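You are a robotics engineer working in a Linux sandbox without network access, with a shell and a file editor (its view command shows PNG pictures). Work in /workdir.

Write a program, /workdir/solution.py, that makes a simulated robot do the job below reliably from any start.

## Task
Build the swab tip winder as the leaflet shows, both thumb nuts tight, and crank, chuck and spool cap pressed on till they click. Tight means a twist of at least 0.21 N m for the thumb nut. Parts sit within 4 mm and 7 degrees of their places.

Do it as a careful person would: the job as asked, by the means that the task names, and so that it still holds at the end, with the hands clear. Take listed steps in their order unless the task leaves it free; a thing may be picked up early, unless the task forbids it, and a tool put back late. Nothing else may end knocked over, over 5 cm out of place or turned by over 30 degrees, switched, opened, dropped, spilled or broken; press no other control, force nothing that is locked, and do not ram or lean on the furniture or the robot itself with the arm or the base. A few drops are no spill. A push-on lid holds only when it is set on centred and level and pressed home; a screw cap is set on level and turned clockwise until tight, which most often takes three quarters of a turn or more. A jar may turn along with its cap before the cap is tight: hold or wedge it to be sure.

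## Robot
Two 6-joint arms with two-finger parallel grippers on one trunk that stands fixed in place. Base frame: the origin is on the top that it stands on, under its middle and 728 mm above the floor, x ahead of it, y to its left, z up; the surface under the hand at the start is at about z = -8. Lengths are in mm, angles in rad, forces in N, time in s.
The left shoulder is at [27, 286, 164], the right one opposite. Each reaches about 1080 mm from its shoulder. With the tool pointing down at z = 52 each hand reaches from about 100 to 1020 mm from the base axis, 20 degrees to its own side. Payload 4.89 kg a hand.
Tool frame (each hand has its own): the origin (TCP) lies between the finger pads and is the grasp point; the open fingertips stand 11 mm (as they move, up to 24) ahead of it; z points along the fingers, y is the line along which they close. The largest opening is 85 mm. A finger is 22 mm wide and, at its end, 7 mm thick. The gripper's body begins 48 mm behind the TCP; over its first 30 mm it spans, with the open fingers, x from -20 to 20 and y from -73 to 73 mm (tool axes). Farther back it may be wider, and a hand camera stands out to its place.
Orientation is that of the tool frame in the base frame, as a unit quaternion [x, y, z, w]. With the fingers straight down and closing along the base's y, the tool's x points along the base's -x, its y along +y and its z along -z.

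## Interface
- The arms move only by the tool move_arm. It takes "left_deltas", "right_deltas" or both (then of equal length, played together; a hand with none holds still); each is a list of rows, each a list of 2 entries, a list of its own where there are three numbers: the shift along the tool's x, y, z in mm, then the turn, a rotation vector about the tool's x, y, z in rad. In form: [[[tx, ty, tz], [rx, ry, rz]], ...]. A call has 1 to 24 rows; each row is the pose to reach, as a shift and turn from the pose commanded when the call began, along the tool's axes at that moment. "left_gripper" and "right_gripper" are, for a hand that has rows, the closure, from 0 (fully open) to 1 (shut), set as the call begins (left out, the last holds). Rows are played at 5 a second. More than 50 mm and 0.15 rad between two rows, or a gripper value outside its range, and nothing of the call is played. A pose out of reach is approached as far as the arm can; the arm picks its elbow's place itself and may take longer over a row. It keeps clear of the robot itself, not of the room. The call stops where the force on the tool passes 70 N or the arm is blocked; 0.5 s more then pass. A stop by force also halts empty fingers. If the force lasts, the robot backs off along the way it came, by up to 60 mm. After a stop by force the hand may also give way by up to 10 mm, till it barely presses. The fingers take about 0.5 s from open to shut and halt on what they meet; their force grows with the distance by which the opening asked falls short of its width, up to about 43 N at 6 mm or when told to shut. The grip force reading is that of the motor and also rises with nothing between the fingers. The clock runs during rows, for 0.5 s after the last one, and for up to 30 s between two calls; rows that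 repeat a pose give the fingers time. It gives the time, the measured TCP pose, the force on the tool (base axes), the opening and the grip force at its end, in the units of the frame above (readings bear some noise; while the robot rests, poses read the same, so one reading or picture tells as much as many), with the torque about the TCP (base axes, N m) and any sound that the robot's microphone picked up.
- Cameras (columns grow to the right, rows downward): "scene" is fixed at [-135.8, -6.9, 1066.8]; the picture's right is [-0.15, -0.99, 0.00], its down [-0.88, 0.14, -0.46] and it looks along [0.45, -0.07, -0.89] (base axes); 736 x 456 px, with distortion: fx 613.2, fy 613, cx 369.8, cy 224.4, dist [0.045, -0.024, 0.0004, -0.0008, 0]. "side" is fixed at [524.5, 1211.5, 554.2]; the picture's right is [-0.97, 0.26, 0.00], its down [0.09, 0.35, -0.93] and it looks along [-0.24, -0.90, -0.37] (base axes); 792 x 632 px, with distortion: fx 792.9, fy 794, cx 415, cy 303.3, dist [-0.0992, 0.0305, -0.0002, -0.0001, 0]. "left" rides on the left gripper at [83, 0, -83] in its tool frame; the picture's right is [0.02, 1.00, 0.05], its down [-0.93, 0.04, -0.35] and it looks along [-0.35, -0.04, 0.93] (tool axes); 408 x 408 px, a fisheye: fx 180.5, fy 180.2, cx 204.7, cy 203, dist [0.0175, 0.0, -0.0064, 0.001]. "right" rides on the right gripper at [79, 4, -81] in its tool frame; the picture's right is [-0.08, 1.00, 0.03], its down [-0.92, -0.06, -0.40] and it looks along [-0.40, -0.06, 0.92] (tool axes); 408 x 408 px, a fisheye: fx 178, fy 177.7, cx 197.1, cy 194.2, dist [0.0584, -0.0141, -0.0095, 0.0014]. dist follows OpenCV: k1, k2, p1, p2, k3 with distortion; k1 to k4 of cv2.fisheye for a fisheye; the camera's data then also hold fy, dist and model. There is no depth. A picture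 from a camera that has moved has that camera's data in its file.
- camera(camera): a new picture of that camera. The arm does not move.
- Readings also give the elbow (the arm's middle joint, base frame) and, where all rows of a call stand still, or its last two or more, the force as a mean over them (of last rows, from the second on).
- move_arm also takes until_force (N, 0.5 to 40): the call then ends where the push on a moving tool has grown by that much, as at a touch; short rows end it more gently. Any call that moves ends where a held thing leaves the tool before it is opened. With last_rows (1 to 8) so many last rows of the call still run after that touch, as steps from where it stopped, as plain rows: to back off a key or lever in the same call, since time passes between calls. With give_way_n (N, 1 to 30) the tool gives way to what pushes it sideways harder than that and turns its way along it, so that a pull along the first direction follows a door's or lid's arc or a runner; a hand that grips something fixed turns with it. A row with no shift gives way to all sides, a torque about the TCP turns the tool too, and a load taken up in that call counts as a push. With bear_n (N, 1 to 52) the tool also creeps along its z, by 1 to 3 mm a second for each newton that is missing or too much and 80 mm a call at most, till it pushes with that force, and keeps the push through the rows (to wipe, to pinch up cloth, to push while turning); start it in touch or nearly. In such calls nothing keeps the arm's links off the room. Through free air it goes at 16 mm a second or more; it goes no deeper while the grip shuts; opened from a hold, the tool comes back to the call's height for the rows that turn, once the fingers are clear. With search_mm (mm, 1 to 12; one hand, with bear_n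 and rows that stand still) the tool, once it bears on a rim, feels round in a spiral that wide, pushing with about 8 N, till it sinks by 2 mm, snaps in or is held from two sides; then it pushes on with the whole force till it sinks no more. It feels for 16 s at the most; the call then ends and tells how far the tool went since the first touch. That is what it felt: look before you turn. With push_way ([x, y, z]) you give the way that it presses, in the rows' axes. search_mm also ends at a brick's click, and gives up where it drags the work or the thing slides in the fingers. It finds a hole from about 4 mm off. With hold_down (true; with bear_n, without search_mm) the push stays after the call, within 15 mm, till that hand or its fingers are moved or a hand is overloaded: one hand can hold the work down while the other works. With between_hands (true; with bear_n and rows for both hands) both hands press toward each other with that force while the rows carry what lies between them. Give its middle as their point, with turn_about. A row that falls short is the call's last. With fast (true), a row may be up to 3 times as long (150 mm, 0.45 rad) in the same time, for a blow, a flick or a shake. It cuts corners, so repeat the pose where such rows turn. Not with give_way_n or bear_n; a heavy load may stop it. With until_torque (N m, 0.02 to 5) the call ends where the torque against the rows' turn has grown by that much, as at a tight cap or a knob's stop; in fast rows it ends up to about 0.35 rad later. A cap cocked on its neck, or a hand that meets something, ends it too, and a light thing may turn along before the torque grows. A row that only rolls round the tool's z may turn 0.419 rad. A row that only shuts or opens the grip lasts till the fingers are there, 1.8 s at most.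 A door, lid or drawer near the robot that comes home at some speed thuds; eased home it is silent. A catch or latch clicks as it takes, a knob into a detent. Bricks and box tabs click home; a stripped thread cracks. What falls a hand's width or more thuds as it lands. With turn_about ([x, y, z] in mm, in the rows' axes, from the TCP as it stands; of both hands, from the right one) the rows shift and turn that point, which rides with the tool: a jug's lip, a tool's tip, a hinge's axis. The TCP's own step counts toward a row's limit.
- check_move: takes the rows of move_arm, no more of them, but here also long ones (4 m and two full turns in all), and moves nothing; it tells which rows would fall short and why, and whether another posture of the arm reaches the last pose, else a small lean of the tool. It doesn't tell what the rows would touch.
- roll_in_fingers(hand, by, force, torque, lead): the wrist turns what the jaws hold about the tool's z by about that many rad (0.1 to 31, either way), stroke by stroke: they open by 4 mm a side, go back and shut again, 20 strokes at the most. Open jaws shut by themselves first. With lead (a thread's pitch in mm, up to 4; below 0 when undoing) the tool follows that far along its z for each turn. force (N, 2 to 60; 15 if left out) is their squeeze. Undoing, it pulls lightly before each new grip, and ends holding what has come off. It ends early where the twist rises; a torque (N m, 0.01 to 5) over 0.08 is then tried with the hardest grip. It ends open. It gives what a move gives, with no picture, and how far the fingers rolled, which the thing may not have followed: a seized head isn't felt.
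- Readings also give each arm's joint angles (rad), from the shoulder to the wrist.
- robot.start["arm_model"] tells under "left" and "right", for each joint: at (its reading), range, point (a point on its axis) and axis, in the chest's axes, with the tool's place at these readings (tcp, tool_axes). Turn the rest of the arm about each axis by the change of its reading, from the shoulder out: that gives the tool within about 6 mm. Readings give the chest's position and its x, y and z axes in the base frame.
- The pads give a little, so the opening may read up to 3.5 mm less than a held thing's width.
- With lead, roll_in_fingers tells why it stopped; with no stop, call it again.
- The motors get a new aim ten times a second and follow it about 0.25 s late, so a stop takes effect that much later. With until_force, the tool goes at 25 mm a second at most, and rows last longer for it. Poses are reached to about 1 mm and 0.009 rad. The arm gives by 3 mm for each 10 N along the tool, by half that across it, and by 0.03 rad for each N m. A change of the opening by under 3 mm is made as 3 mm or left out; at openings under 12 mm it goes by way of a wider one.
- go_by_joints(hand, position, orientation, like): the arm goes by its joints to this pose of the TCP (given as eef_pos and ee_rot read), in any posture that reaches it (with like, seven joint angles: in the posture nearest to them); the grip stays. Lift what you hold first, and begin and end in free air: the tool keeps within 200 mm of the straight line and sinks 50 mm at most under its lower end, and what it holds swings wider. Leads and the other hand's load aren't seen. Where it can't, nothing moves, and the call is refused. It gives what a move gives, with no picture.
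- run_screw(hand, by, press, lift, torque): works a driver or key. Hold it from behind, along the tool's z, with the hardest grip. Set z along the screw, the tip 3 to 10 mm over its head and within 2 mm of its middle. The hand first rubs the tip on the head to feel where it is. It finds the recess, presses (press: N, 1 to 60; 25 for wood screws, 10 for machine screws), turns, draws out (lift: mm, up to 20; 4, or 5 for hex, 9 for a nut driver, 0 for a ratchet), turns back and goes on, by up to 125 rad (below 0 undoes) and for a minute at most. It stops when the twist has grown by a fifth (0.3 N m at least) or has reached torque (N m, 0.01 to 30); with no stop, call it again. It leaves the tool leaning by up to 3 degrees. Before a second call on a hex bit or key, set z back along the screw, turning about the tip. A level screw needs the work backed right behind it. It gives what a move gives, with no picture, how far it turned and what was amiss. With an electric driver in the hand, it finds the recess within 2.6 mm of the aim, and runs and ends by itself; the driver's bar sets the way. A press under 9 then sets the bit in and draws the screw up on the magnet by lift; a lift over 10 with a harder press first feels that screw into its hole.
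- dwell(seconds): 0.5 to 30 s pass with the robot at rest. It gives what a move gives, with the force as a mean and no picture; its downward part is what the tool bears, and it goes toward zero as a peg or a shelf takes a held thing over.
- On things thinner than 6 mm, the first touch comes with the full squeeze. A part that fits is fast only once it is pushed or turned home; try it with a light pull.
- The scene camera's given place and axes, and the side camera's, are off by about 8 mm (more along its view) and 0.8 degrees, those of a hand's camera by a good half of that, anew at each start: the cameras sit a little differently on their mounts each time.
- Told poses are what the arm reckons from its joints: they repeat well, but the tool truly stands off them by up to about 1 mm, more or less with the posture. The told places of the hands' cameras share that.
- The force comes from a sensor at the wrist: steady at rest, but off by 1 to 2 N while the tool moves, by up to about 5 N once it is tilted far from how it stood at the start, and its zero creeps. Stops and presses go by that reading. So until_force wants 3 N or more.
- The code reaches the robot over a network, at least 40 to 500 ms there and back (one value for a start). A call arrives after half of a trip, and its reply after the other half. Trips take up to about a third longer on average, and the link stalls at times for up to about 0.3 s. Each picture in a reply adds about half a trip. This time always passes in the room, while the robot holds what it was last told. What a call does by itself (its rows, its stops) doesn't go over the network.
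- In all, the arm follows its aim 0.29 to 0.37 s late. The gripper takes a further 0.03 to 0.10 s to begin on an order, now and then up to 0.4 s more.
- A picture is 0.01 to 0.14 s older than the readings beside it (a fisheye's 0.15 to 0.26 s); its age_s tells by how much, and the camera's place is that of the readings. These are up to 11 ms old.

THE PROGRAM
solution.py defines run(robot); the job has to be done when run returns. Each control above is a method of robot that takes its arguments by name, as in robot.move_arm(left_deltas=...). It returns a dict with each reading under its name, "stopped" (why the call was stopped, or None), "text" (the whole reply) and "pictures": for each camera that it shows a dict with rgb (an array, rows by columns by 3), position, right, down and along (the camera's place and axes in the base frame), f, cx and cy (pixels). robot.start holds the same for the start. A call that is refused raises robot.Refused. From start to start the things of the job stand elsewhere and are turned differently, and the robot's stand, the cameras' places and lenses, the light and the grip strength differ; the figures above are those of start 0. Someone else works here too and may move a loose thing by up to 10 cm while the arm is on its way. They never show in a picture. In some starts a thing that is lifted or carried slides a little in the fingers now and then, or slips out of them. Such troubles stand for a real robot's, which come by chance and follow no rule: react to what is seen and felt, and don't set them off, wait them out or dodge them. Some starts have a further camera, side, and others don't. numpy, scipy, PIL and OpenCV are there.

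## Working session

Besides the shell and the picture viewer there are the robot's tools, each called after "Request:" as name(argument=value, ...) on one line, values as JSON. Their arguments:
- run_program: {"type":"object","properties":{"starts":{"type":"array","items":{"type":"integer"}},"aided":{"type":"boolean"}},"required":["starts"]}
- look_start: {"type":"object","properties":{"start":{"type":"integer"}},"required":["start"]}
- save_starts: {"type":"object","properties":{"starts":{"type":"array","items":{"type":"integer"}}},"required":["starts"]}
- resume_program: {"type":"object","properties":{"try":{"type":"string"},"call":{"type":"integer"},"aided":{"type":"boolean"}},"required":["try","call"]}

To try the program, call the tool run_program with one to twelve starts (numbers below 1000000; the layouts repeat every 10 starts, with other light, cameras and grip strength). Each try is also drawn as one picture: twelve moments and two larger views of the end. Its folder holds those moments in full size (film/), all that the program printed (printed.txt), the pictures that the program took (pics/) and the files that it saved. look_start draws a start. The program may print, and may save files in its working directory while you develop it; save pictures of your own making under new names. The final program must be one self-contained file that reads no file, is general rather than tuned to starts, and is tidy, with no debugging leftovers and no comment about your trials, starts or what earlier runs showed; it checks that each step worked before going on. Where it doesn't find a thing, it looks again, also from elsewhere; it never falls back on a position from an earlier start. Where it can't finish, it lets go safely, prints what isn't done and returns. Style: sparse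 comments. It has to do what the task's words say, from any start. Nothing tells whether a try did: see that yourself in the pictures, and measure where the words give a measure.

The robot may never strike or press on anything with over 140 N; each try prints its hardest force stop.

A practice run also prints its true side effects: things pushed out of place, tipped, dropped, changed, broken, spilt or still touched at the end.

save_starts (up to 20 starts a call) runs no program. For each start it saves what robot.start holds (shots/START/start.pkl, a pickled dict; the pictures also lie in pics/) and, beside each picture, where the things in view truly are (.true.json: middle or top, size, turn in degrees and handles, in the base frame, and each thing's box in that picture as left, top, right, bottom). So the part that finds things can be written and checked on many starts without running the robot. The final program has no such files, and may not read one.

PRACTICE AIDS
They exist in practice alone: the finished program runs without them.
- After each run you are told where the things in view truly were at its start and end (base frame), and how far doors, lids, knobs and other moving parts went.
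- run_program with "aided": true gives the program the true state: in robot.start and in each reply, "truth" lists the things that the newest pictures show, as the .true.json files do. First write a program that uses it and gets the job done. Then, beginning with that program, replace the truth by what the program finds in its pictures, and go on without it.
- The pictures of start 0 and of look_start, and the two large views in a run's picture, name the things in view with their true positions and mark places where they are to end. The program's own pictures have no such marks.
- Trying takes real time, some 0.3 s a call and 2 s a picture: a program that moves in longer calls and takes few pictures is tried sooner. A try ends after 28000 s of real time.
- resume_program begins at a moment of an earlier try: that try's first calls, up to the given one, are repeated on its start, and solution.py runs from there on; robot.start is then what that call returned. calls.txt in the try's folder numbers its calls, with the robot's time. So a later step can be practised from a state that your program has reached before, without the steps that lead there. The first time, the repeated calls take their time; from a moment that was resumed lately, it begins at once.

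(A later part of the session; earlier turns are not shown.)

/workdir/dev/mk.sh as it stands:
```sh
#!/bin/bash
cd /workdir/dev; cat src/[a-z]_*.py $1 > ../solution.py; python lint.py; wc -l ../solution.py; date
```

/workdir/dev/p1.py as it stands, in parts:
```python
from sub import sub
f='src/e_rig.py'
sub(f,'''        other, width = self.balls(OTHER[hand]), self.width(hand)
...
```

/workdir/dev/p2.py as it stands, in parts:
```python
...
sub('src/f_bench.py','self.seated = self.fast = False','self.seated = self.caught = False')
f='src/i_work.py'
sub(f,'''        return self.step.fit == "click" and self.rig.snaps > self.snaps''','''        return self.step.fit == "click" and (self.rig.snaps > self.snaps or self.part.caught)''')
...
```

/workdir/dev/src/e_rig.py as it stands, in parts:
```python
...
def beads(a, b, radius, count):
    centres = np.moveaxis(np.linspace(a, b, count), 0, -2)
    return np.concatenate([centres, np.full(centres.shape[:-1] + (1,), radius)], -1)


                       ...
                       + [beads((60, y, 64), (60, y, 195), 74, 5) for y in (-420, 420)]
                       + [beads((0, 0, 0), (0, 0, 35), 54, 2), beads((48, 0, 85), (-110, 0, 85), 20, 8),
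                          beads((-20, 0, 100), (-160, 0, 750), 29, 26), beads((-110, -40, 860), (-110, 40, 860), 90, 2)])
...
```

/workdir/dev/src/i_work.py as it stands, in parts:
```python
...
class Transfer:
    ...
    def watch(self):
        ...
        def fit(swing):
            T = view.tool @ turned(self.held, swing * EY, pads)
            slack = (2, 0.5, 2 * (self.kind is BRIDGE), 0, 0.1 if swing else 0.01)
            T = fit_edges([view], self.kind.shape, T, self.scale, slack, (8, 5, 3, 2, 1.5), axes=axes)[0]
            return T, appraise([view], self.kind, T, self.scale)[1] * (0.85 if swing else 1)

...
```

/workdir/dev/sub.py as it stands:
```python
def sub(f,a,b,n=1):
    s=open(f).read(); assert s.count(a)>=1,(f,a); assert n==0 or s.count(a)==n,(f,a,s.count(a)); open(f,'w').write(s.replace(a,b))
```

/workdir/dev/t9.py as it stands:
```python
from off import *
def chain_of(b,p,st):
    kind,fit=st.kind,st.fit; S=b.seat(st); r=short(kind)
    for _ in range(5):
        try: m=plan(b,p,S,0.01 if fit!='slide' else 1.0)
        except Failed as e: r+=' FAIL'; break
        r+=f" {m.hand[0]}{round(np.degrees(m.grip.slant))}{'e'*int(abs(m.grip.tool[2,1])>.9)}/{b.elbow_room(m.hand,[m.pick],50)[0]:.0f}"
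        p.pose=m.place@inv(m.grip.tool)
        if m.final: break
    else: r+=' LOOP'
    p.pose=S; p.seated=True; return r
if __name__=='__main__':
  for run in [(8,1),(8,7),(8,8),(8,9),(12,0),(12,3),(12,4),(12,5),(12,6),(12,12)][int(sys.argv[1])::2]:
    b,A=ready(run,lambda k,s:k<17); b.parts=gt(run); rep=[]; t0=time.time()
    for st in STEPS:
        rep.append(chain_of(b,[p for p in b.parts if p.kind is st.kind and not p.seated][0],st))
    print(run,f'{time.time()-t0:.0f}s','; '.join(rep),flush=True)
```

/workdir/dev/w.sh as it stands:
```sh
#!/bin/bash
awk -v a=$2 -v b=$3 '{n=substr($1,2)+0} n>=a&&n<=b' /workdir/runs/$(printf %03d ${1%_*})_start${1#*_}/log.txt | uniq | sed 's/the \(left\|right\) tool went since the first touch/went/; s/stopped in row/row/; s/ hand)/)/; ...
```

```bash
cd /workdir/dev; cat > p3.py <<'E'
from sub import sub
sub('src/e_rig.py','''                       + [beads((0, 0, 0), (0, 0, 35), 54, 2),''','''                       + [beads((56, y, 98), (-20, y, 98), 17, 5) for y in (-10, 10)]
                       + [beads((0, 0, 0), (0, 0, 35), 54, 2),''')
sub('src/i_work.py','''self.scale)[1] * (0.85 if swing else 1)''','''self.scale)[1] - 0.09 * bool(swing)''')
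E
python p3.py; ./mk.sh dbg.py; export OMP_NUM_THREADS=1 OPENBLAS_NUM_THREADS=1; nproc; free -g; df -h /workdir | tail -1; (python t9.py 0 & python t9.py 1; wait) | cut -c1-330
```

```text
1870 ../solution.py
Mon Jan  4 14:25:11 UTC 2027
1
               total        used        free      shared  buff/cache   available
Mem:               3           0           3           0           0           3
Swap:              0           0           0
/dev/vda        252G  3.9G   78G   5% /
(8, 7) 40s blue r0/36; idler l0/47; red r0/38; sleeve r0/51; sleeve r0/38; bar r0/13; nut l0/33; nut r10/19 r0/47; cup l0/25; post r0/41; spool r0/10; chuck l90/38 l48/46 r0/47; crank r90/44 l41/41 r0/47; cap l0/34
(8, 1) 48s blue r0/38; idler l0/47; red l75/12 r0/34; sleeve r0/51; sleeve r0/14; bar r0/38; nut l0/15; nut l0/54; cup l0/38; post l0/51; spool r0/29; chuck l90/34 r35/28 r0/50; crank l90/51 r41/29 l0/38; cap r0/41
(8, 9) 38s blue r0/38; idler r41/6; red r0/49; sleeve r90e/4 r35/29; sleeve r0/50; bar r0/38; nut l0/13; nut r0/47; cup l0/55; post r0/48; spool r10/20; chuck l90/36 l48/47 r0/47; crank l48/23 r0/47; cap l0/12
(8, 8) 41s blue r0/38; idler l0/47; red l0/10; sleeve r10/17; sleeve r0/10; bar r0/40; nut l55/7 l0/48; nut r10/11 r0/48; cup l0/32; post r0/35; spool r0/21; chuck r48/16 r0/48; crank r75/47 r48/49 r0/32; cap l0/55
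(12, 3) 30s blue l0/33; idler r0/48; red r0/49; sleeve r10/26; sleeve r0/25; bar r0/34; nut l0/34; nut r0/38; cup l10/17; post l0/39; spool r0/7; chuck l90e/5 l41/38 r0/47; crank r48/15 r0/36; cap l10/12 r0/47
(12, 0) 24s blue r0/9; idler l0/48; red l0/47; sleeve l0/19; sleeve r0/24; bar r0/57; nut l0/50; nut l0/18; cup l0/38; post l0/52; spool r0/47; chuck l41/38 l0/48; crank l41/53 l0/47; cap l0/49
(12, 5) 36s blue r0/8; idler r0/48; red l0/47; sleeve r0/42; sleeve r0/36; bar r0/45; nut l0/55; nut l0/34; cup l0/18; post r0/45; spool r0/27; chuck l90/38 r41/38 r0/50; crank l90e/11 r41/38 l0/39; cap r0/23
(12, 4) 34s blue r0/32; idler l0/47; red r0/52; sleeve l0/36; sleeve l0/19; bar l0/42; nut l0/38; nut l0/32; cup l0/49; post l0/52; spool l0/42; chuck l41/39 l0/47; crank l90e/38 r41/52 l0/36; cap r0/24
(12, 12) 24s blue r0/38; idler l0/47; red l0/32; sleeve r0/38; sleeve r0/36; bar r0/47; nut l0/55; nut r0/43; cup l0/50; post r0/48; spool r0/30; chuck r35/14 r0/47; crank r41/42 r0/39; cap l0/39
(12, 6) 41s blue r0/38; idler l0/47; red r75/16 r0/28; sleeve r0/50; sleeve r0/37; bar r0/52; nut l0/51; nut l0/51; cup l0/34; post r0/42; spool r0/47; chuck r35/6 r0/47; crank r105/34 r35/8 r0/32; cap l0/7
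```

Request:
run_program(starts=[0,1,2,3,6,7,25,29], aided=true)

```text
start 0: the program ran to its end; ended at 921 s after 947 calls; force stops 0; side effects: none; picture: runs/016_start0/film.png
truly, at the start (base frame, mm): large red wheel middle [342.0, 198.0, 32.0], turned -13.0 degrees; yellow idler wheel middle [349.0, 20.0, 11.0], turned -39.0 degrees; small blue wheel middle [144.0, 310.0, 21.0], turned 9.0 degrees; spacer sleeve middle [424.0, 248.0, 14.0], turned 37.0 degrees; spacer sleeve middle [265.0, 440.0, 2.0], turned -149.0 degrees; bridge bar middle [328.0, 369.0, 17.0], turned 165.0 degrees; cotton spool middle [347.0, -175.0, 23.0], turned -160.0 degrees; guide post middle [255.0, -272.0, 41.0], turned 11.0 degrees; wetting cup middle [147.0, -168.0, 20.0], turned -99.0 degrees; thumb nut middle [216.0, -167.0, 10.0], turned 61.0 degrees; thumb nut middle [390.0, -82.0, 10.0], turned -112.0 degrees; hand crank middle [319.0, -334.0, 9.0], turned -125.0 degrees; brass chuck middle [132.0, -241.0, 12.0], turned -6.0 degrees; orange spool cap middle [140.0, -115.0, 10.0], turned 69.0 degrees; tip winder leaflet middle [492.0, -374.0, 124.0], turned -96.0 degrees; small orange t-shirt middle [592.0, 37.0, 23.0], its own corners (two of the hem, then the upper outer ends) [[513.0, 39.0, -7.0], [586.0, 41.0, -7.0], [630.0, -67.0, -7.0], [546.0, 118.0, -7.0]], the middle of its top edge [673.0, 4.0, -3.0], 21% lying open
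truly, at the end (base frame, mm): large red wheel middle [228.0, 95.0, 43.0], turned -4.0 degrees; yellow idler wheel middle [223.0, 47.0, 32.0], turned -17.0 degrees; small blue wheel middle [219.0, 15.0, 43.0], turned -72.0 degrees; spacer sleeve middle [234.0, 142.0, 35.0], turned -102.0 degrees; spacer sleeve middle [215.0, -29.0, 35.0], turned 53.0 degrees; bridge bar middle [327.0, 366.0, 17.0], turned 166.0 degrees; cotton spool middle [347.0, -175.0, 23.0], turned -160.0 degrees; guide post middle [255.0, -272.0, 41.0], turned 11.0 degrees; wetting cup middle [147.0, -168.0, 20.0], turned -99.0 degrees; thumb nut middle [216.0, -167.0, 10.0], turned 61.0 degrees; thumb nut middle [390.0, -82.0, 10.0], turned -112.0 degrees; hand crank middle [319.0, -334.0, 9.0], turned -124.0 degrees; brass chuck middle [132.0, -243.0, 12.0], turned -97.0 degrees; orange spool cap middle [140.0, -115.0, 10.0], turned 69.0 degrees
#17 t=11   FAILED in travel : no clear way for the left hand
#49 t=37   FAILED in travel : no clear way for the right hand
#153 t=179   FAILED in travel : no clear way for the right hand
#156 t=179   FAILED in travel : no clear way for the right hand
#197 t=237   FAILED in travel : no clear way for the left hand
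#261 t=343   FAILED in travel : no clear way for the left hand
step too long bar
done 5 sim 921 wall 956 cpu 55 MB 286

start 1: the program ran to its end; ended at 777 s after 562 calls; force stops 0; side effects: winder drive is still touched; picture: runs/016_start1/film.png
truly, at the start (base frame, mm): large red wheel middle [49.0, 139.0, 11.0], turned 142.0 degrees; yellow idler wheel middle [199.0, 115.0, 12.0], turned -15.0 degrees; small blue wheel middle [133.0, 214.0, 36.0], turned 154.0 degrees; spacer sleeve middle [296.0, 239.0, 15.0], turned 20.0 degrees; spacer sleeve middle [189.0, 353.0, 3.0], turned 36.0 degrees; bridge bar middle [208.0, 295.0, 18.0], turned -172.0 degrees; cotton spool middle [409.0, -332.0, 24.0], turned -137.0 degrees; guide post middle [304.0, -333.0, 41.0], turned -98.0 degrees; wetting cup middle [216.0, -243.0, 21.0], turned -26.0 degrees; thumb nut middle [103.0, -277.0, 0.0], turned -109.0 degrees; thumb nut middle [278.0, -300.0, 11.0], turned -55.0 degrees; hand crank middle [281.0, -210.0, 13.0], turned 82.0 degrees; brass chuck middle [201.0, -301.0, 13.0], turned 139.0 degrees; orange spool cap middle [366.0, -152.0, 11.0], turned 164.0 degrees; tip winder leaflet middle [564.0, -319.0, 126.0], turned -79.0 degrees; small orange t-shirt middle [549.0, 49.0, 25.0], its own corners (two of the hem, then the upper outer ends) [[472.0, 30.0, -5.0], [541.0, 51.0, -6.0], [612.0, -41.0, -6.0], [483.0, 115.0, -6.0]], the middle of its top edge [635.0, 39.0, -2.0], 21% lying open
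truly, at the end (base frame, mm): large red wheel middle [301.0, 144.0, 38.0], turned 143.0 degrees; yellow idler wheel middle [191.0, -38.0, 32.0], turned -27.0 degrees; small blue wheel middle [197.0, -71.0, 43.0], turned 113.0 degrees; spacer sleeve middle [296.0, 239.0, 15.0], turned 20.0 degrees; spacer sleeve middle [189.0, 353.0, 3.0], turned 36.0 degrees; bridge bar middle [208.0, 295.0, 18.0], turned -172.0 degrees; cotton spool middle [409.0, -332.0, 24.0], turned -137.0 degrees; guide post middle [304.0, -333.0, 41.0], turned -98.0 degrees; wetting cup middle [216.0, -243.0, 21.0], turned -26.0 degrees; thumb nut middle [103.0, -277.0, 0.0], turned -109.0 degrees; thumb nut middle [278.0, -300.0, 11.0], turned -55.0 degrees; hand crank middle [281.0, -210.0, 13.0], turned 82.0 degrees; brass chuck middle [200.0, -300.0, 13.0], turned 119.0 degrees; orange spool cap middle [366.0, -152.0, 11.0], turned 164.0 degrees; cream assembly board middle [256.0, -28.0, 5.0], turned -81.0 degrees; winder base middle [214.0, -30.0, 40.0], turned -81.0 degrees
#17 t=12   FAILED in travel : no clear way for the left hand
#51 t=48   FAILED in travel : no clear way for the right hand
#154 t=206   FAILED in travel : no clear way for the right hand
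#186 t=256   FAILED in travel : no clear way for the left hand
#195 t=262   FAILED in travel : no clear way for the left hand
#212 t=305   FAILED in travel : no clear way for the left hand
step too long red
done 2 sim 777 wall 847 cpu 154 MB 286

start 2: the program ran to its end; ended at 2060 s after 1378 calls; force stops 0; side effects: winder crank is still touched; picture: runs/016_start2/film.png
truly, at the start (base frame, mm): large red wheel middle [113.0, 85.0, 19.0], turned 133.0 degrees; yellow idler wheel middle [299.0, 144.0, 9.0], turned -27.0 degrees; small blue wheel middle [188.0, 205.0, 30.0], turned 20.0 degrees; spacer sleeve middle [212.0, 331.0, 1.0], turned 170.0 degrees; spacer sleeve middle [101.0, 227.0, 12.0], turned 19.0 degrees; bridge bar middle [226.0, 269.0, 16.0], turned -165.0 degrees; cotton spool middle [445.0, -192.0, 21.0], turned 99.0 degrees; guide post middle [377.0, -342.0, 38.0], turned -76.0 degrees; wetting cup middle [229.0, -240.0, 18.0], turned -108.0 degrees; thumb nut middle [313.0, -311.0, 8.0], turned 125.0 degrees; thumb nut middle [456.0, -293.0, 8.0], turned 170.0 degrees; hand crank middle [293.0, -200.0, 10.0], turned 25.0 degrees; brass chuck middle [209.0, -339.0, -1.0], turned -47.0 degrees; orange spool cap middle [273.0, -399.0, 9.0], turned 75.0 degrees; small orange t-shirt middle [587.0, 59.0, 22.0], its own corners (two of the hem, then the upper outer ends) [[511.0, 33.0, -8.0], [579.0, 60.0, -8.0], [658.0, -26.0, -9.0], [515.0, 119.0, -9.0]], the middle of its top edge [674.0, 56.0, -5.0], 21% lying open; tip winder leaflet middle [657.0, -334.0, 123.0], turned -74.0 degrees
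truly, at the end (base frame, mm): large red wheel middle [227.0, -15.0, 40.0], turned -98.0 degrees; yellow idler wheel middle [238.0, -60.0, 29.0], turned -163.0 degrees; small blue wheel middle [246.0, -92.0, 40.0], turned 64.0 degrees; spacer sleeve middle [256.0, -133.0, 32.0], turned 103.0 degrees; spacer sleeve middle [216.0, 30.0, 32.0], turned 98.0 degrees; bridge bar middle [236.0, -51.0, 45.0], turned -76.0 degrees; cotton spool middle [281.0, 2.0, 42.0], turned 92.0 degrees; guide post middle [298.0, -65.0, 46.0], turned 43.0 degrees; wetting cup middle [310.0, -120.0, 28.0], turned -149.0 degrees; thumb nut middle [216.0, 30.0, 55.0], turned -179.0 degrees; thumb nut middle [256.0, -133.0, 55.0], turned -97.0 degrees; hand crank middle [397.0, -122.0, 11.0], turned 148.0 degrees; brass chuck middle [246.0, -92.0, 72.0], turned 109.0 degrees; orange spool cap middle [273.0, -399.0, 9.0], turned 75.0 degrees; cream assembly board middle [302.0, -44.0, 3.0], turned -76.0 degrees; winder base middle [260.0, -50.0, 37.0], turned -76.0 degrees
#17 t=11   FAILED in travel : no clear way for the left hand
#49 t=42   FAILED in travel : no clear way for the right hand
#123 t=135   FAILED in travel : no clear way for the left hand
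#129 t=135   FAILED in travel : no clear way for the left hand
#138 t=135   FAILED in travel : no clear way for the left hand
#170 t=185   FAILED in travel : no clear way for the right hand
step too long crank
done 12 sim 2060 wall 2455 cpu 173 MB 315

start 3: the program ran to its end; ended at 1818 s after 1305 calls; force stops 0; side effects: none; picture: runs/016_start3/film.png
truly, at the start (base frame, mm): large red wheel middle [226.0, 159.0, 33.0], turned -35.0 degrees; yellow idler wheel middle [278.0, 18.0, 11.0], turned -179.0 degrees; small blue wheel middle [1.0, 127.0, 22.0], turned 14.0 degrees; spacer sleeve middle [124.0, 297.0, 3.0], turned 126.0 degrees; spacer sleeve middle [167.0, 307.0, 3.0], turned -127.0 degrees; bridge bar middle [149.0, 245.0, 18.0], turned -164.0 degrees; cotton spool middle [397.0, -228.0, 24.0], turned 165.0 degrees; guide post middle [308.0, -383.0, 42.0], turned -87.0 degrees; wetting cup middle [116.0, -302.0, 10.0], turned 53.0 degrees; thumb nut middle [196.0, -277.0, 11.0], turned -86.0 degrees; thumb nut middle [364.0, -369.0, 11.0], turned 61.0 degrees; hand crank middle [253.0, -297.0, 13.0], turned 110.0 degrees; brass chuck middle [176.0, -372.0, 12.0], turned -163.0 degrees; orange spool cap middle [184.0, -434.0, 11.0], turned -31.0 degrees; small orange t-shirt middle [513.0, 28.0, 24.0], its own corners (two of the hem, then the upper outer ends) [[438.0, 2.0, -6.0], [505.0, 29.0, -6.0], [585.0, -56.0, -7.0], [441.0, 87.0, -7.0]], the middle of its top edge [600.0, 26.0, -3.0], 21% lying open; cream assembly board middle [229.0, -77.0, 5.0], turned -75.0 degrees
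truly, at the end (base frame, mm): large red wheel middle [152.0, -48.0, 44.0], turned 84.0 degrees; yellow idler wheel middle [164.0, -94.0, 33.0], turned -54.0 degrees; small blue wheel middle [172.0, -126.0, 44.0], turned 43.0 degrees; spacer sleeve middle [141.0, -1.0, 35.0], turned 148.0 degrees; spacer sleeve middle [182.0, -169.0, 35.0], turned 62.0 degrees; bridge bar middle [162.0, -85.0, 49.0], turned -76.0 degrees; cotton spool middle [207.0, -29.0, 45.0], turned -52.0 degrees; guide post middle [225.0, -99.0, 49.0], turned -133.0 degrees; wetting cup middle [236.0, -155.0, 31.0], turned -50.0 degrees; thumb nut middle [141.0, -1.0, 58.0], turned 13.0 degrees; thumb nut middle [182.0, -168.0, 58.0], turned 102.0 degrees; hand crank middle [253.0, -297.0, 13.0], turned 110.0 degrees; brass chuck middle [327.0, -157.0, 12.0], turned -33.0 degrees; orange spool cap middle [184.0, -434.0, 11.0], turned -31.0 degrees; cream assembly board middle [229.0, -77.0, 5.0], turned -75.0 degrees; winder base middle [186.0, -83.0, 40.0], turned -76.0 degrees
#17 t=12   FAILED in travel : no clear way for the left hand
#207 t=281   FAILED in travel : no clear way for the right hand
#244 t=334   FAILED in travel : no clear way for the right hand
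#297 t=402   FAILED in travel : no clear way for the right hand
#363 t=509   FAILED in travel : no clear way for the right hand
#372 t=509   FAILED in travel : no clear way for the right hand
step too long chuck
done 11 sim 1818 wall 2215 cpu 99 MB 295

start 6: the program ran to its end; ended at 955 s after 1062 calls; force stops 1, the hardest at 70 N; side effects: none; picture: runs/016_start6/film.png
truly, at the start (base frame, mm): large red wheel middle [73.0, 102.0, 11.0], turned 100.0 degrees; yellow idler wheel middle [254.0, 136.0, 11.0], turned 3.0 degrees; small blue wheel middle [118.0, 163.0, 33.0], turned -31.0 degrees; spacer sleeve middle [209.0, 194.0, 14.0], turned 34.0 degrees; spacer sleeve middle [232.0, 338.0, 2.0], turned -45.0 degrees; bridge bar middle [236.0, 281.0, 18.0], turned -179.0 degrees; cotton spool middle [374.0, -174.0, 24.0], turned -166.0 degrees; guide post middle [336.0, -382.0, 42.0], turned -81.0 degrees; wetting cup middle [191.0, -318.0, 21.0], turned -148.0 degrees; thumb nut middle [269.0, -267.0, 10.0], turned 67.0 degrees; thumb nut middle [262.0, -204.0, 10.0], turned -26.0 degrees; hand crank middle [260.0, -435.0, 13.0], turned -85.0 degrees; brass chuck middle [146.0, -247.0, 0.0], turned -19.0 degrees; orange spool cap middle [222.0, -437.0, 11.0], turned -154.0 degrees; tip winder leaflet middle [607.0, -343.0, 124.0], turned -86.0 degrees; small orange t-shirt middle [578.0, 18.0, 23.0], its own corners (two of the hem, then the upper outer ends) [[501.0, -1.0, -7.0], [570.0, 19.0, -7.0], [641.0, -73.0, -8.0], [512.0, 84.0, -8.0]], the middle of its top edge [664.0, 7.0, -4.0], 21% lying open
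truly, at the end (base frame, mm): large red wheel middle [209.0, -21.0, 44.0], turned 101.0 degrees; yellow idler wheel middle [216.0, -70.0, 33.0], turned -49.0 degrees; small blue wheel middle [222.0, -104.0, 44.0], turned -178.0 degrees; spacer sleeve middle [201.0, 27.0, 36.0], turned -47.0 degrees; spacer sleeve middle [229.0, -148.0, 36.0], turned -36.0 degrees; bridge bar middle [236.0, 282.0, 18.0], turned -177.0 degrees; cotton spool middle [374.0, -174.0, 24.0], turned -166.0 degrees; guide post middle [336.0, -382.0, 42.0], turned -81.0 degrees; wetting cup middle [191.0, -318.0, 21.0], turned -148.0 degrees; thumb nut middle [269.0, -267.0, 10.0], turned 67.0 degrees; thumb nut middle [262.0, -204.0, 10.0], turned -26.0 degrees; hand crank middle [260.0, -435.0, 13.0], turned -85.0 degrees; brass chuck middle [146.0, -247.0, 0.0], turned -19.0 degrees; orange spool cap middle [222.0, -437.0, 11.0], turned -154.0 degrees; winder base middle [240.0, -61.0, 41.0], turned -81.0 degrees; cream assembly board middle [285.0, -59.0, 4.0], turned -81.0 degrees
#17 t=11   FAILED in travel : no clear way for the left hand
#51 t=39   FAILED in travel : no clear way for the right hand
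#126 t=130   FAILED in travel : no clear way for the left hand
#171 t=191   FAILED in travel : no clear way for the left hand
#187 t=202   FAILED in travel : no clear way for the left hand
#199 t=205   FAILED in travel : no clear way for the left hand
Stopped: the bridge bar could not be fitted (no clear way for the right hand). Not fitted: bridge bar, thumb nut, thumb nut, wetting cup, guide post, cotton spool, brass chuck, hand crank, orange spool cap.
done 5 sim 954 wall 1090 cpu 101 MB 285

start 7: the program ran to its end; ended at 1756 s after 1046 calls; force stops 0; side effects: none; picture: runs/016_start7/film.png
truly, at the start (base frame, mm): large red wheel middle [130.0, 141.0, 35.0], turned 102.0 degrees; yellow idler wheel middle [264.0, 160.0, 10.0], turned 11.0 degrees; small blue wheel middle [110.0, 216.0, 35.0], turned 47.0 degrees; spacer sleeve middle [272.0, 223.0, 13.0], turned 4.0 degrees; spacer sleeve middle [155.0, 220.0, 13.0], turned -66.0 degrees; bridge bar middle [183.0, 307.0, 17.0], turned -162.0 degrees; cotton spool middle [252.0, -428.0, 19.0], turned -162.0 degrees; guide post middle [323.0, -314.0, 38.0], turned -117.0 degrees; wetting cup middle [125.0, -276.0, 8.0], turned -113.0 degrees; thumb nut middle [221.0, -355.0, 9.0], turned 163.0 degrees; thumb nut middle [426.0, -248.0, 9.0], turned -137.0 degrees; hand crank middle [387.0, -315.0, 12.0], turned 148.0 degrees; brass chuck middle [247.0, -247.0, 11.0], turned -170.0 degrees; orange spool cap middle [97.0, -188.0, -2.0], turned 153.0 degrees; small orange t-shirt middle [538.0, 63.0, 23.0], its own corners (two of the hem, then the upper outer ends) [[462.0, 41.0, -8.0], [530.0, 65.0, -8.0], [605.0, -24.0, -8.0], [469.0, 126.0, -8.0]], the middle of its top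 edge [625.0, 57.0, -4.0], 21% lying open; cream assembly board middle [249.0, -28.0, 4.0], turned -78.0 degrees
truly, at the end (base frame, mm): large red wheel middle [173.0, 7.0, 43.0], turned -125.0 degrees; yellow idler wheel middle [182.0, -41.0, 32.0], turned -127.0 degrees; small blue wheel middle [189.0, -74.0, 43.0], turned -108.0 degrees; spacer sleeve middle [197.0, -117.0, 35.0], turned -26.0 degrees; spacer sleeve middle [163.0, 55.0, 35.0], turned -25.0 degrees; bridge bar middle [180.0, -31.0, 48.0], turned -78.0 degrees; cotton spool middle [229.0, 24.0, 44.0], turned 91.0 degrees; guide post middle [244.0, -47.0, 49.0], turned -71.0 degrees; wetting cup middle [253.0, -105.0, 30.0], turned -26.0 degrees; thumb nut middle [197.0, -117.0, 58.0], turned -122.0 degrees; thumb nut middle [163.0, 55.0, 58.0], turned 103.0 degrees; hand crank middle [171.0, 22.0, 82.0], turned -82.0 degrees; brass chuck middle [189.0, -74.0, 76.0], turned 13.0 degrees; orange spool cap middle [229.0, 24.0, 74.0], turned 174.0 degrees; tip winder leaflet middle [599.0, -334.0, 124.0], turned -75.0 degrees
#17 t=11   FAILED in travel : no clear way for the left hand
#51 t=43   FAILED in travel : no clear way for the right hand
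#153 t=181   FAILED in travel : no clear way for the right hand
#187 t=236   FAILED in travel : no clear way for the left hand
#221 t=287   FAILED in travel : no clear way for the right hand
#237 t=300   FAILED in travel : no clear way for the right hand
done 14 sim 1756 wall 2164 cpu 94 MB 299

start 25: the program ran to its end; ended at 677 s after 534 calls; force stops 0; side effects: none; picture: runs/016_start25/film.png
truly, at the start (base frame, mm): large red wheel middle [175.0, 103.0, 32.0], turned 156.0 degrees; yellow idler wheel middle [350.0, -41.0, 9.0], turned 74.0 degrees; small blue wheel middle [75.0, 60.0, 19.0], turned 92.0 degrees; spacer sleeve middle [242.0, 344.0, 0.0], turned -16.0 degrees; spacer sleeve middle [78.0, 212.0, 0.0], turned -39.0 degrees; bridge bar middle [225.0, 259.0, 15.0], turned -166.0 degrees; cotton spool middle [427.0, -232.0, 21.0], turned 170.0 degrees; guide post middle [347.0, -360.0, 38.0], turned -79.0 degrees; wetting cup middle [184.0, -335.0, 7.0], turned -24.0 degrees; thumb nut middle [284.0, -330.0, 8.0], turned 105.0 degrees; thumb nut middle [136.0, -232.0, -3.0], turned 163.0 degrees; hand crank middle [197.0, -434.0, -1.0], turned -34.0 degrees; brass chuck middle [272.0, -282.0, 10.0], turned -167.0 degrees; orange spool cap middle [414.0, -141.0, 8.0], turned 45.0 degrees; tip winder leaflet middle [631.0, -397.0, 123.0], turned -80.0 degrees; small orange t-shirt middle [577.0, 29.0, 22.0], its own corners (two of the hem, then the upper outer ends) [[500.0, 7.0, -8.0], [569.0, 31.0, -8.0], [644.0, -59.0, -9.0], [508.0, 93.0, -9.0]], the middle of its top edge [664.0, 22.0, -5.0], 21% lying open
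truly, at the end (base frame, mm): large red wheel middle [175.0, 103.0, 32.0], turned 156.0 degrees; yellow idler wheel middle [223.0, -72.0, 29.0], turned 115.0 degrees; small blue wheel middle [230.0, -104.0, 40.0], turned -15.0 degrees; spacer sleeve middle [242.0, 344.0, 0.0], turned -16.0 degrees; spacer sleeve middle [78.0, 212.0, 0.0], turned -39.0 degrees; bridge bar middle [225.0, 259.0, 15.0], turned -166.0 degrees; cotton spool middle [427.0, -232.0, 21.0], turned 170.0 degrees; guide post middle [347.0, -360.0, 38.0], turned -79.0 degrees; wetting cup middle [184.0, -335.0, 7.0], turned -24.0 degrees; thumb nut middle [284.0, -330.0, 8.0], turned 105.0 degrees; thumb nut middle [136.0, -232.0, -3.0], turned 163.0 degrees; hand crank middle [197.0, -434.0, -1.0], turned -34.0 degrees; brass chuck middle [272.0, -283.0, 10.0], turned -75.0 degrees; orange spool cap middle [414.0, -141.0, 8.0], turned 45.0 degrees; shelf tray leaflet middle [562.0, 82.0, 963.0], turned -79.0 degrees; tip winder leaflet middle [631.0, -397.0, 123.0], turned -80.0 degrees
#17 t=12   FAILED in travel : no clear way for the left hand
#51 t=43   FAILED in travel : no clear way for the right hand
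#187 t=252   FAILED in travel : no clear way for the right hand
#196 t=270   inspect 0 0.27 red at [173.1 105.   31.3] tilt 0 TRUE d=[ 1.9 -2.   0.7] tilt 0 [shot 43]
#220 t=304   inspect 0 0.73 red at [174.2 103.   32.6] tilt 0 TRUE d=[ 0.8 -0.  -0.6] tilt 0 [shot 49]
#265 t=359 survey 13
Stopped: the large red wheel was not found. Not fitted: large red wheel, spacer sleeve, spacer sleeve, bridge bar, thumb nut, thumb nut, wetting cup, guide post, cotton spool, brass chuck, hand crank, orange spool cap.
done 2 sim 677 wall 609 cpu 61 MB 319

start 29: the program ran to its end; ended at 2389 s after 1375 calls; force stops 0; side effects: none; picture: runs/016_start29/film.png
truly, at the start (base frame, mm): large red wheel middle [161.0, 121.0, 37.0], turned 82.0 degrees; yellow idler wheel middle [124.0, 26.0, 10.0], turned 15.0 degrees; small blue wheel middle [138.0, 196.0, 37.0], turned -176.0 degrees; spacer sleeve middle [166.0, 345.0, 1.0], turned 6.0 degrees; spacer sleeve middle [249.0, 336.0, 15.0], turned 146.0 degrees; bridge bar middle [205.0, 282.0, 19.0], turned -161.0 degrees; cotton spool middle [459.0, -207.0, 25.0], turned -68.0 degrees; guide post middle [365.0, -354.0, 43.0], turned -76.0 degrees; wetting cup middle [281.0, -352.0, 22.0], turned -84.0 degrees; thumb nut middle [164.0, -312.0, 0.0], turned -47.0 degrees; thumb nut middle [427.0, -384.0, 12.0], turned -135.0 degrees; hand crank middle [478.0, -346.0, 14.0], turned -109.0 degrees; brass chuck middle [229.0, -357.0, 13.0], turned -175.0 degrees; orange spool cap middle [226.0, -424.0, 0.0], turned -17.0 degrees; small orange t-shirt middle [572.0, 60.0, 25.0], its own corners (two of the hem, then the upper outer ends) [[497.0, 34.0, -5.0], [565.0, 61.0, -6.0], [644.0, -24.0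, -6.0], [501.0, 120.0, -6.0]], the middle of its top edge [660.0, 57.0, -2.0], 21% lying open; tip winder leaflet middle [649.0, -358.0, 126.0], turned -74.0 degrees
truly, at the end (base frame, mm): large red wheel middle [209.0, -11.0, 45.0], turned 157.0 degrees; yellow idler wheel middle [220.0, -58.0, 34.0], turned -75.0 degrees; small blue wheel middle [228.0, -91.0, 45.0], turned 96.0 degrees; spacer sleeve middle [238.0, -134.0, 37.0], turned -154.0 degrees; spacer sleeve middle [198.0, 36.0, 37.0], turned 143.0 degrees; bridge bar middle [218.0, -49.0, 50.0], turned -77.0 degrees; cotton spool middle [266.0, 7.0, 47.0], turned -49.0 degrees; guide post middle [282.0, -64.0, 51.0], turned -147.0 degrees; wetting cup middle [293.0, -122.0, 32.0], turned -25.0 degrees; thumb nut middle [198.0, 36.0, 60.0], turned -97.0 degrees; thumb nut middle [238.0, -134.0, 60.0], turned 99.0 degrees; hand crank middle [332.0, -125.0, 25.0], turned 80.0 degrees; brass chuck middle [228.0, -91.0, 79.0], turned -115.0 degrees; orange spool cap middle [226.0, -424.0, 0.0], turned -17.0 degrees; cream assembly board middle [288.0, -42.0, 6.0], turned -76.0 degrees; winder base middle [243.0, -48.0, 42.0], turned -77.0 degrees
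#17 t=12   FAILED in travel : no clear way for the left hand
#49 t=43   FAILED in travel : no clear way for the right hand
#130 t=146   FAILED in travel : no clear way for the left hand
#133 t=146   FAILED in travel : no clear way for the left hand
#136 t=146   FAILED in travel : no clear way for the left hand
#153 t=169   FAILED in travel : no clear way for the right hand
step too long crank
done 12 sim 2388 wall 3228 cpu 338 MB 592
```

```bash
cd /workdir/dev; ./w.sh 16_0 10 18 330 | grep -v '  Q\| Q \[' | head -12; cat ../runs/016_*/log.txt | grep check_move | sed 's/.*fall short: //; s/[0-9.-]\+/N/g' | cut -c1-150 | sort | uniq -c | sort -rn | head -14
```

```text
#10 t=11 check_move | left hand would fall short: row 13, 14 (row 13: joint 6 at its end (1 is at the shoulder); short by 3.0 mm and 0.75 rad; another posture of the arm reaches the last pose)
#11 t=11 check_move | left hand would fall short: row 13, 14 (row 13: joint 6 at its end (1 is at the shoulder); short by 3.0 mm and 0.75 rad; another posture of the arm reaches the last pose)
#12 t=11 check_move | left hand would fall short: row 13, 14, 15, 16 (row 13: joint 6 at its end (1 is at the shoulder); short by 3.0 mm and 0.855 rad; another posture of the arm reaches the last pose)
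#13 t=11 check_move | left hand would fall short: row 13, 14 (row 13: joint 6 at its end (1 is at the shoulder); short by 3.0 mm and 0.75 rad; another posture of the arm reaches the last pose)
#14 t=11 check_move | left hand would fall short: row 13, 14, 15, 16 (row 13: joint 6 at its end (1 is at the shoulder); short by 2.0 mm and 0.855 rad; another posture of the arm reaches the last pose)
#15 t=11 check_move | left hand would fall short: row 13, 14 (row 13: joint 6 at its end (1 is at the shoulder); short by 3.0 mm and 0.75 rad; another posture of the arm reaches the last pose)
#16 t=11 check_move | left hand would fall short: row 13, 14 (row 13: joint 6 at its end (1 is at the shoulder); short by 3.0 mm and 0.75 rad; another posture of the arm reaches the last pose)
#17 t=11 check_move | left hand would fall short: row 13, 14 (row 13: joint 6 at its end (1 is at the shoulder); short by 3.0 mm and 0.75 rad; another posture of the arm reaches the last pose)
#17 t=11 FAILED in travel : no clear way for the left hand

    434 row N, N, N, N, N, N, N, N (row N: joint N at its end (N is at the shoulder); short by N mm and N rad; another posture of the arm reaches the last pos
    415 row N, N, N, N, N, N, N, N, N (row N: joint N at its end (N is at the shoulder); short by N mm and N rad; another posture of the arm reaches the last 
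    405 row N, N, N, N, N, N, N (row N: joint N at its end (N is at the shoulder); short by N mm and N rad; another posture of the arm reaches the last pose)
    209 row N, N, N (row N: joint N at its end (N is at the shoulder); short by N mm and N rad; another posture of the arm reaches the last pose)
    182 row N, N, N, N, N (row N: joint N at its end (N is at the shoulder); short by N mm and N rad; another posture of the arm reaches the last pose)
    158 row N, N, N, N, N, N, N, N, N, N (row N: joint N at its end (N is at the shoulder); short by N mm and N rad; another posture of the arm reaches the la
    148 row N, N, N, N (row N: joint N at its end (N is at the shoulder); short by N mm and N rad; another posture of the arm reaches the last pose)
    147 row N (row N: the arm would meet the robot's body; short by N mm and N rad; another posture of the arm reaches the last pose)
    141 row N, N, N, N, N, N (row N: joint N at its end (N is at the shoulder); short by N mm and N rad; another posture of the arm reaches the last pose)
    137 row N (row N: joint N at its end (N is at the shoulder); short by N mm and N rad; another posture of the arm reaches the last pose)
    122 row N, N (row N: joint N at its end (N is at the shoulder); short by N mm and N rad; another posture of the arm reaches the last pose)
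     10 row N, N, N, N, N, N, N, N, N, N, N (row N: joint N at its end (N is at the shoulder); short by N mm and N rad; another posture of the arm reaches the
      6 row N (row N: the arm would meet the other arm; short by N mm and N rad; another posture of the arm reaches the last pose)
      4 row N, N, N (row N: the arm would meet the other arm; short by N mm and N rad; another posture of the arm reaches the last pose)
```

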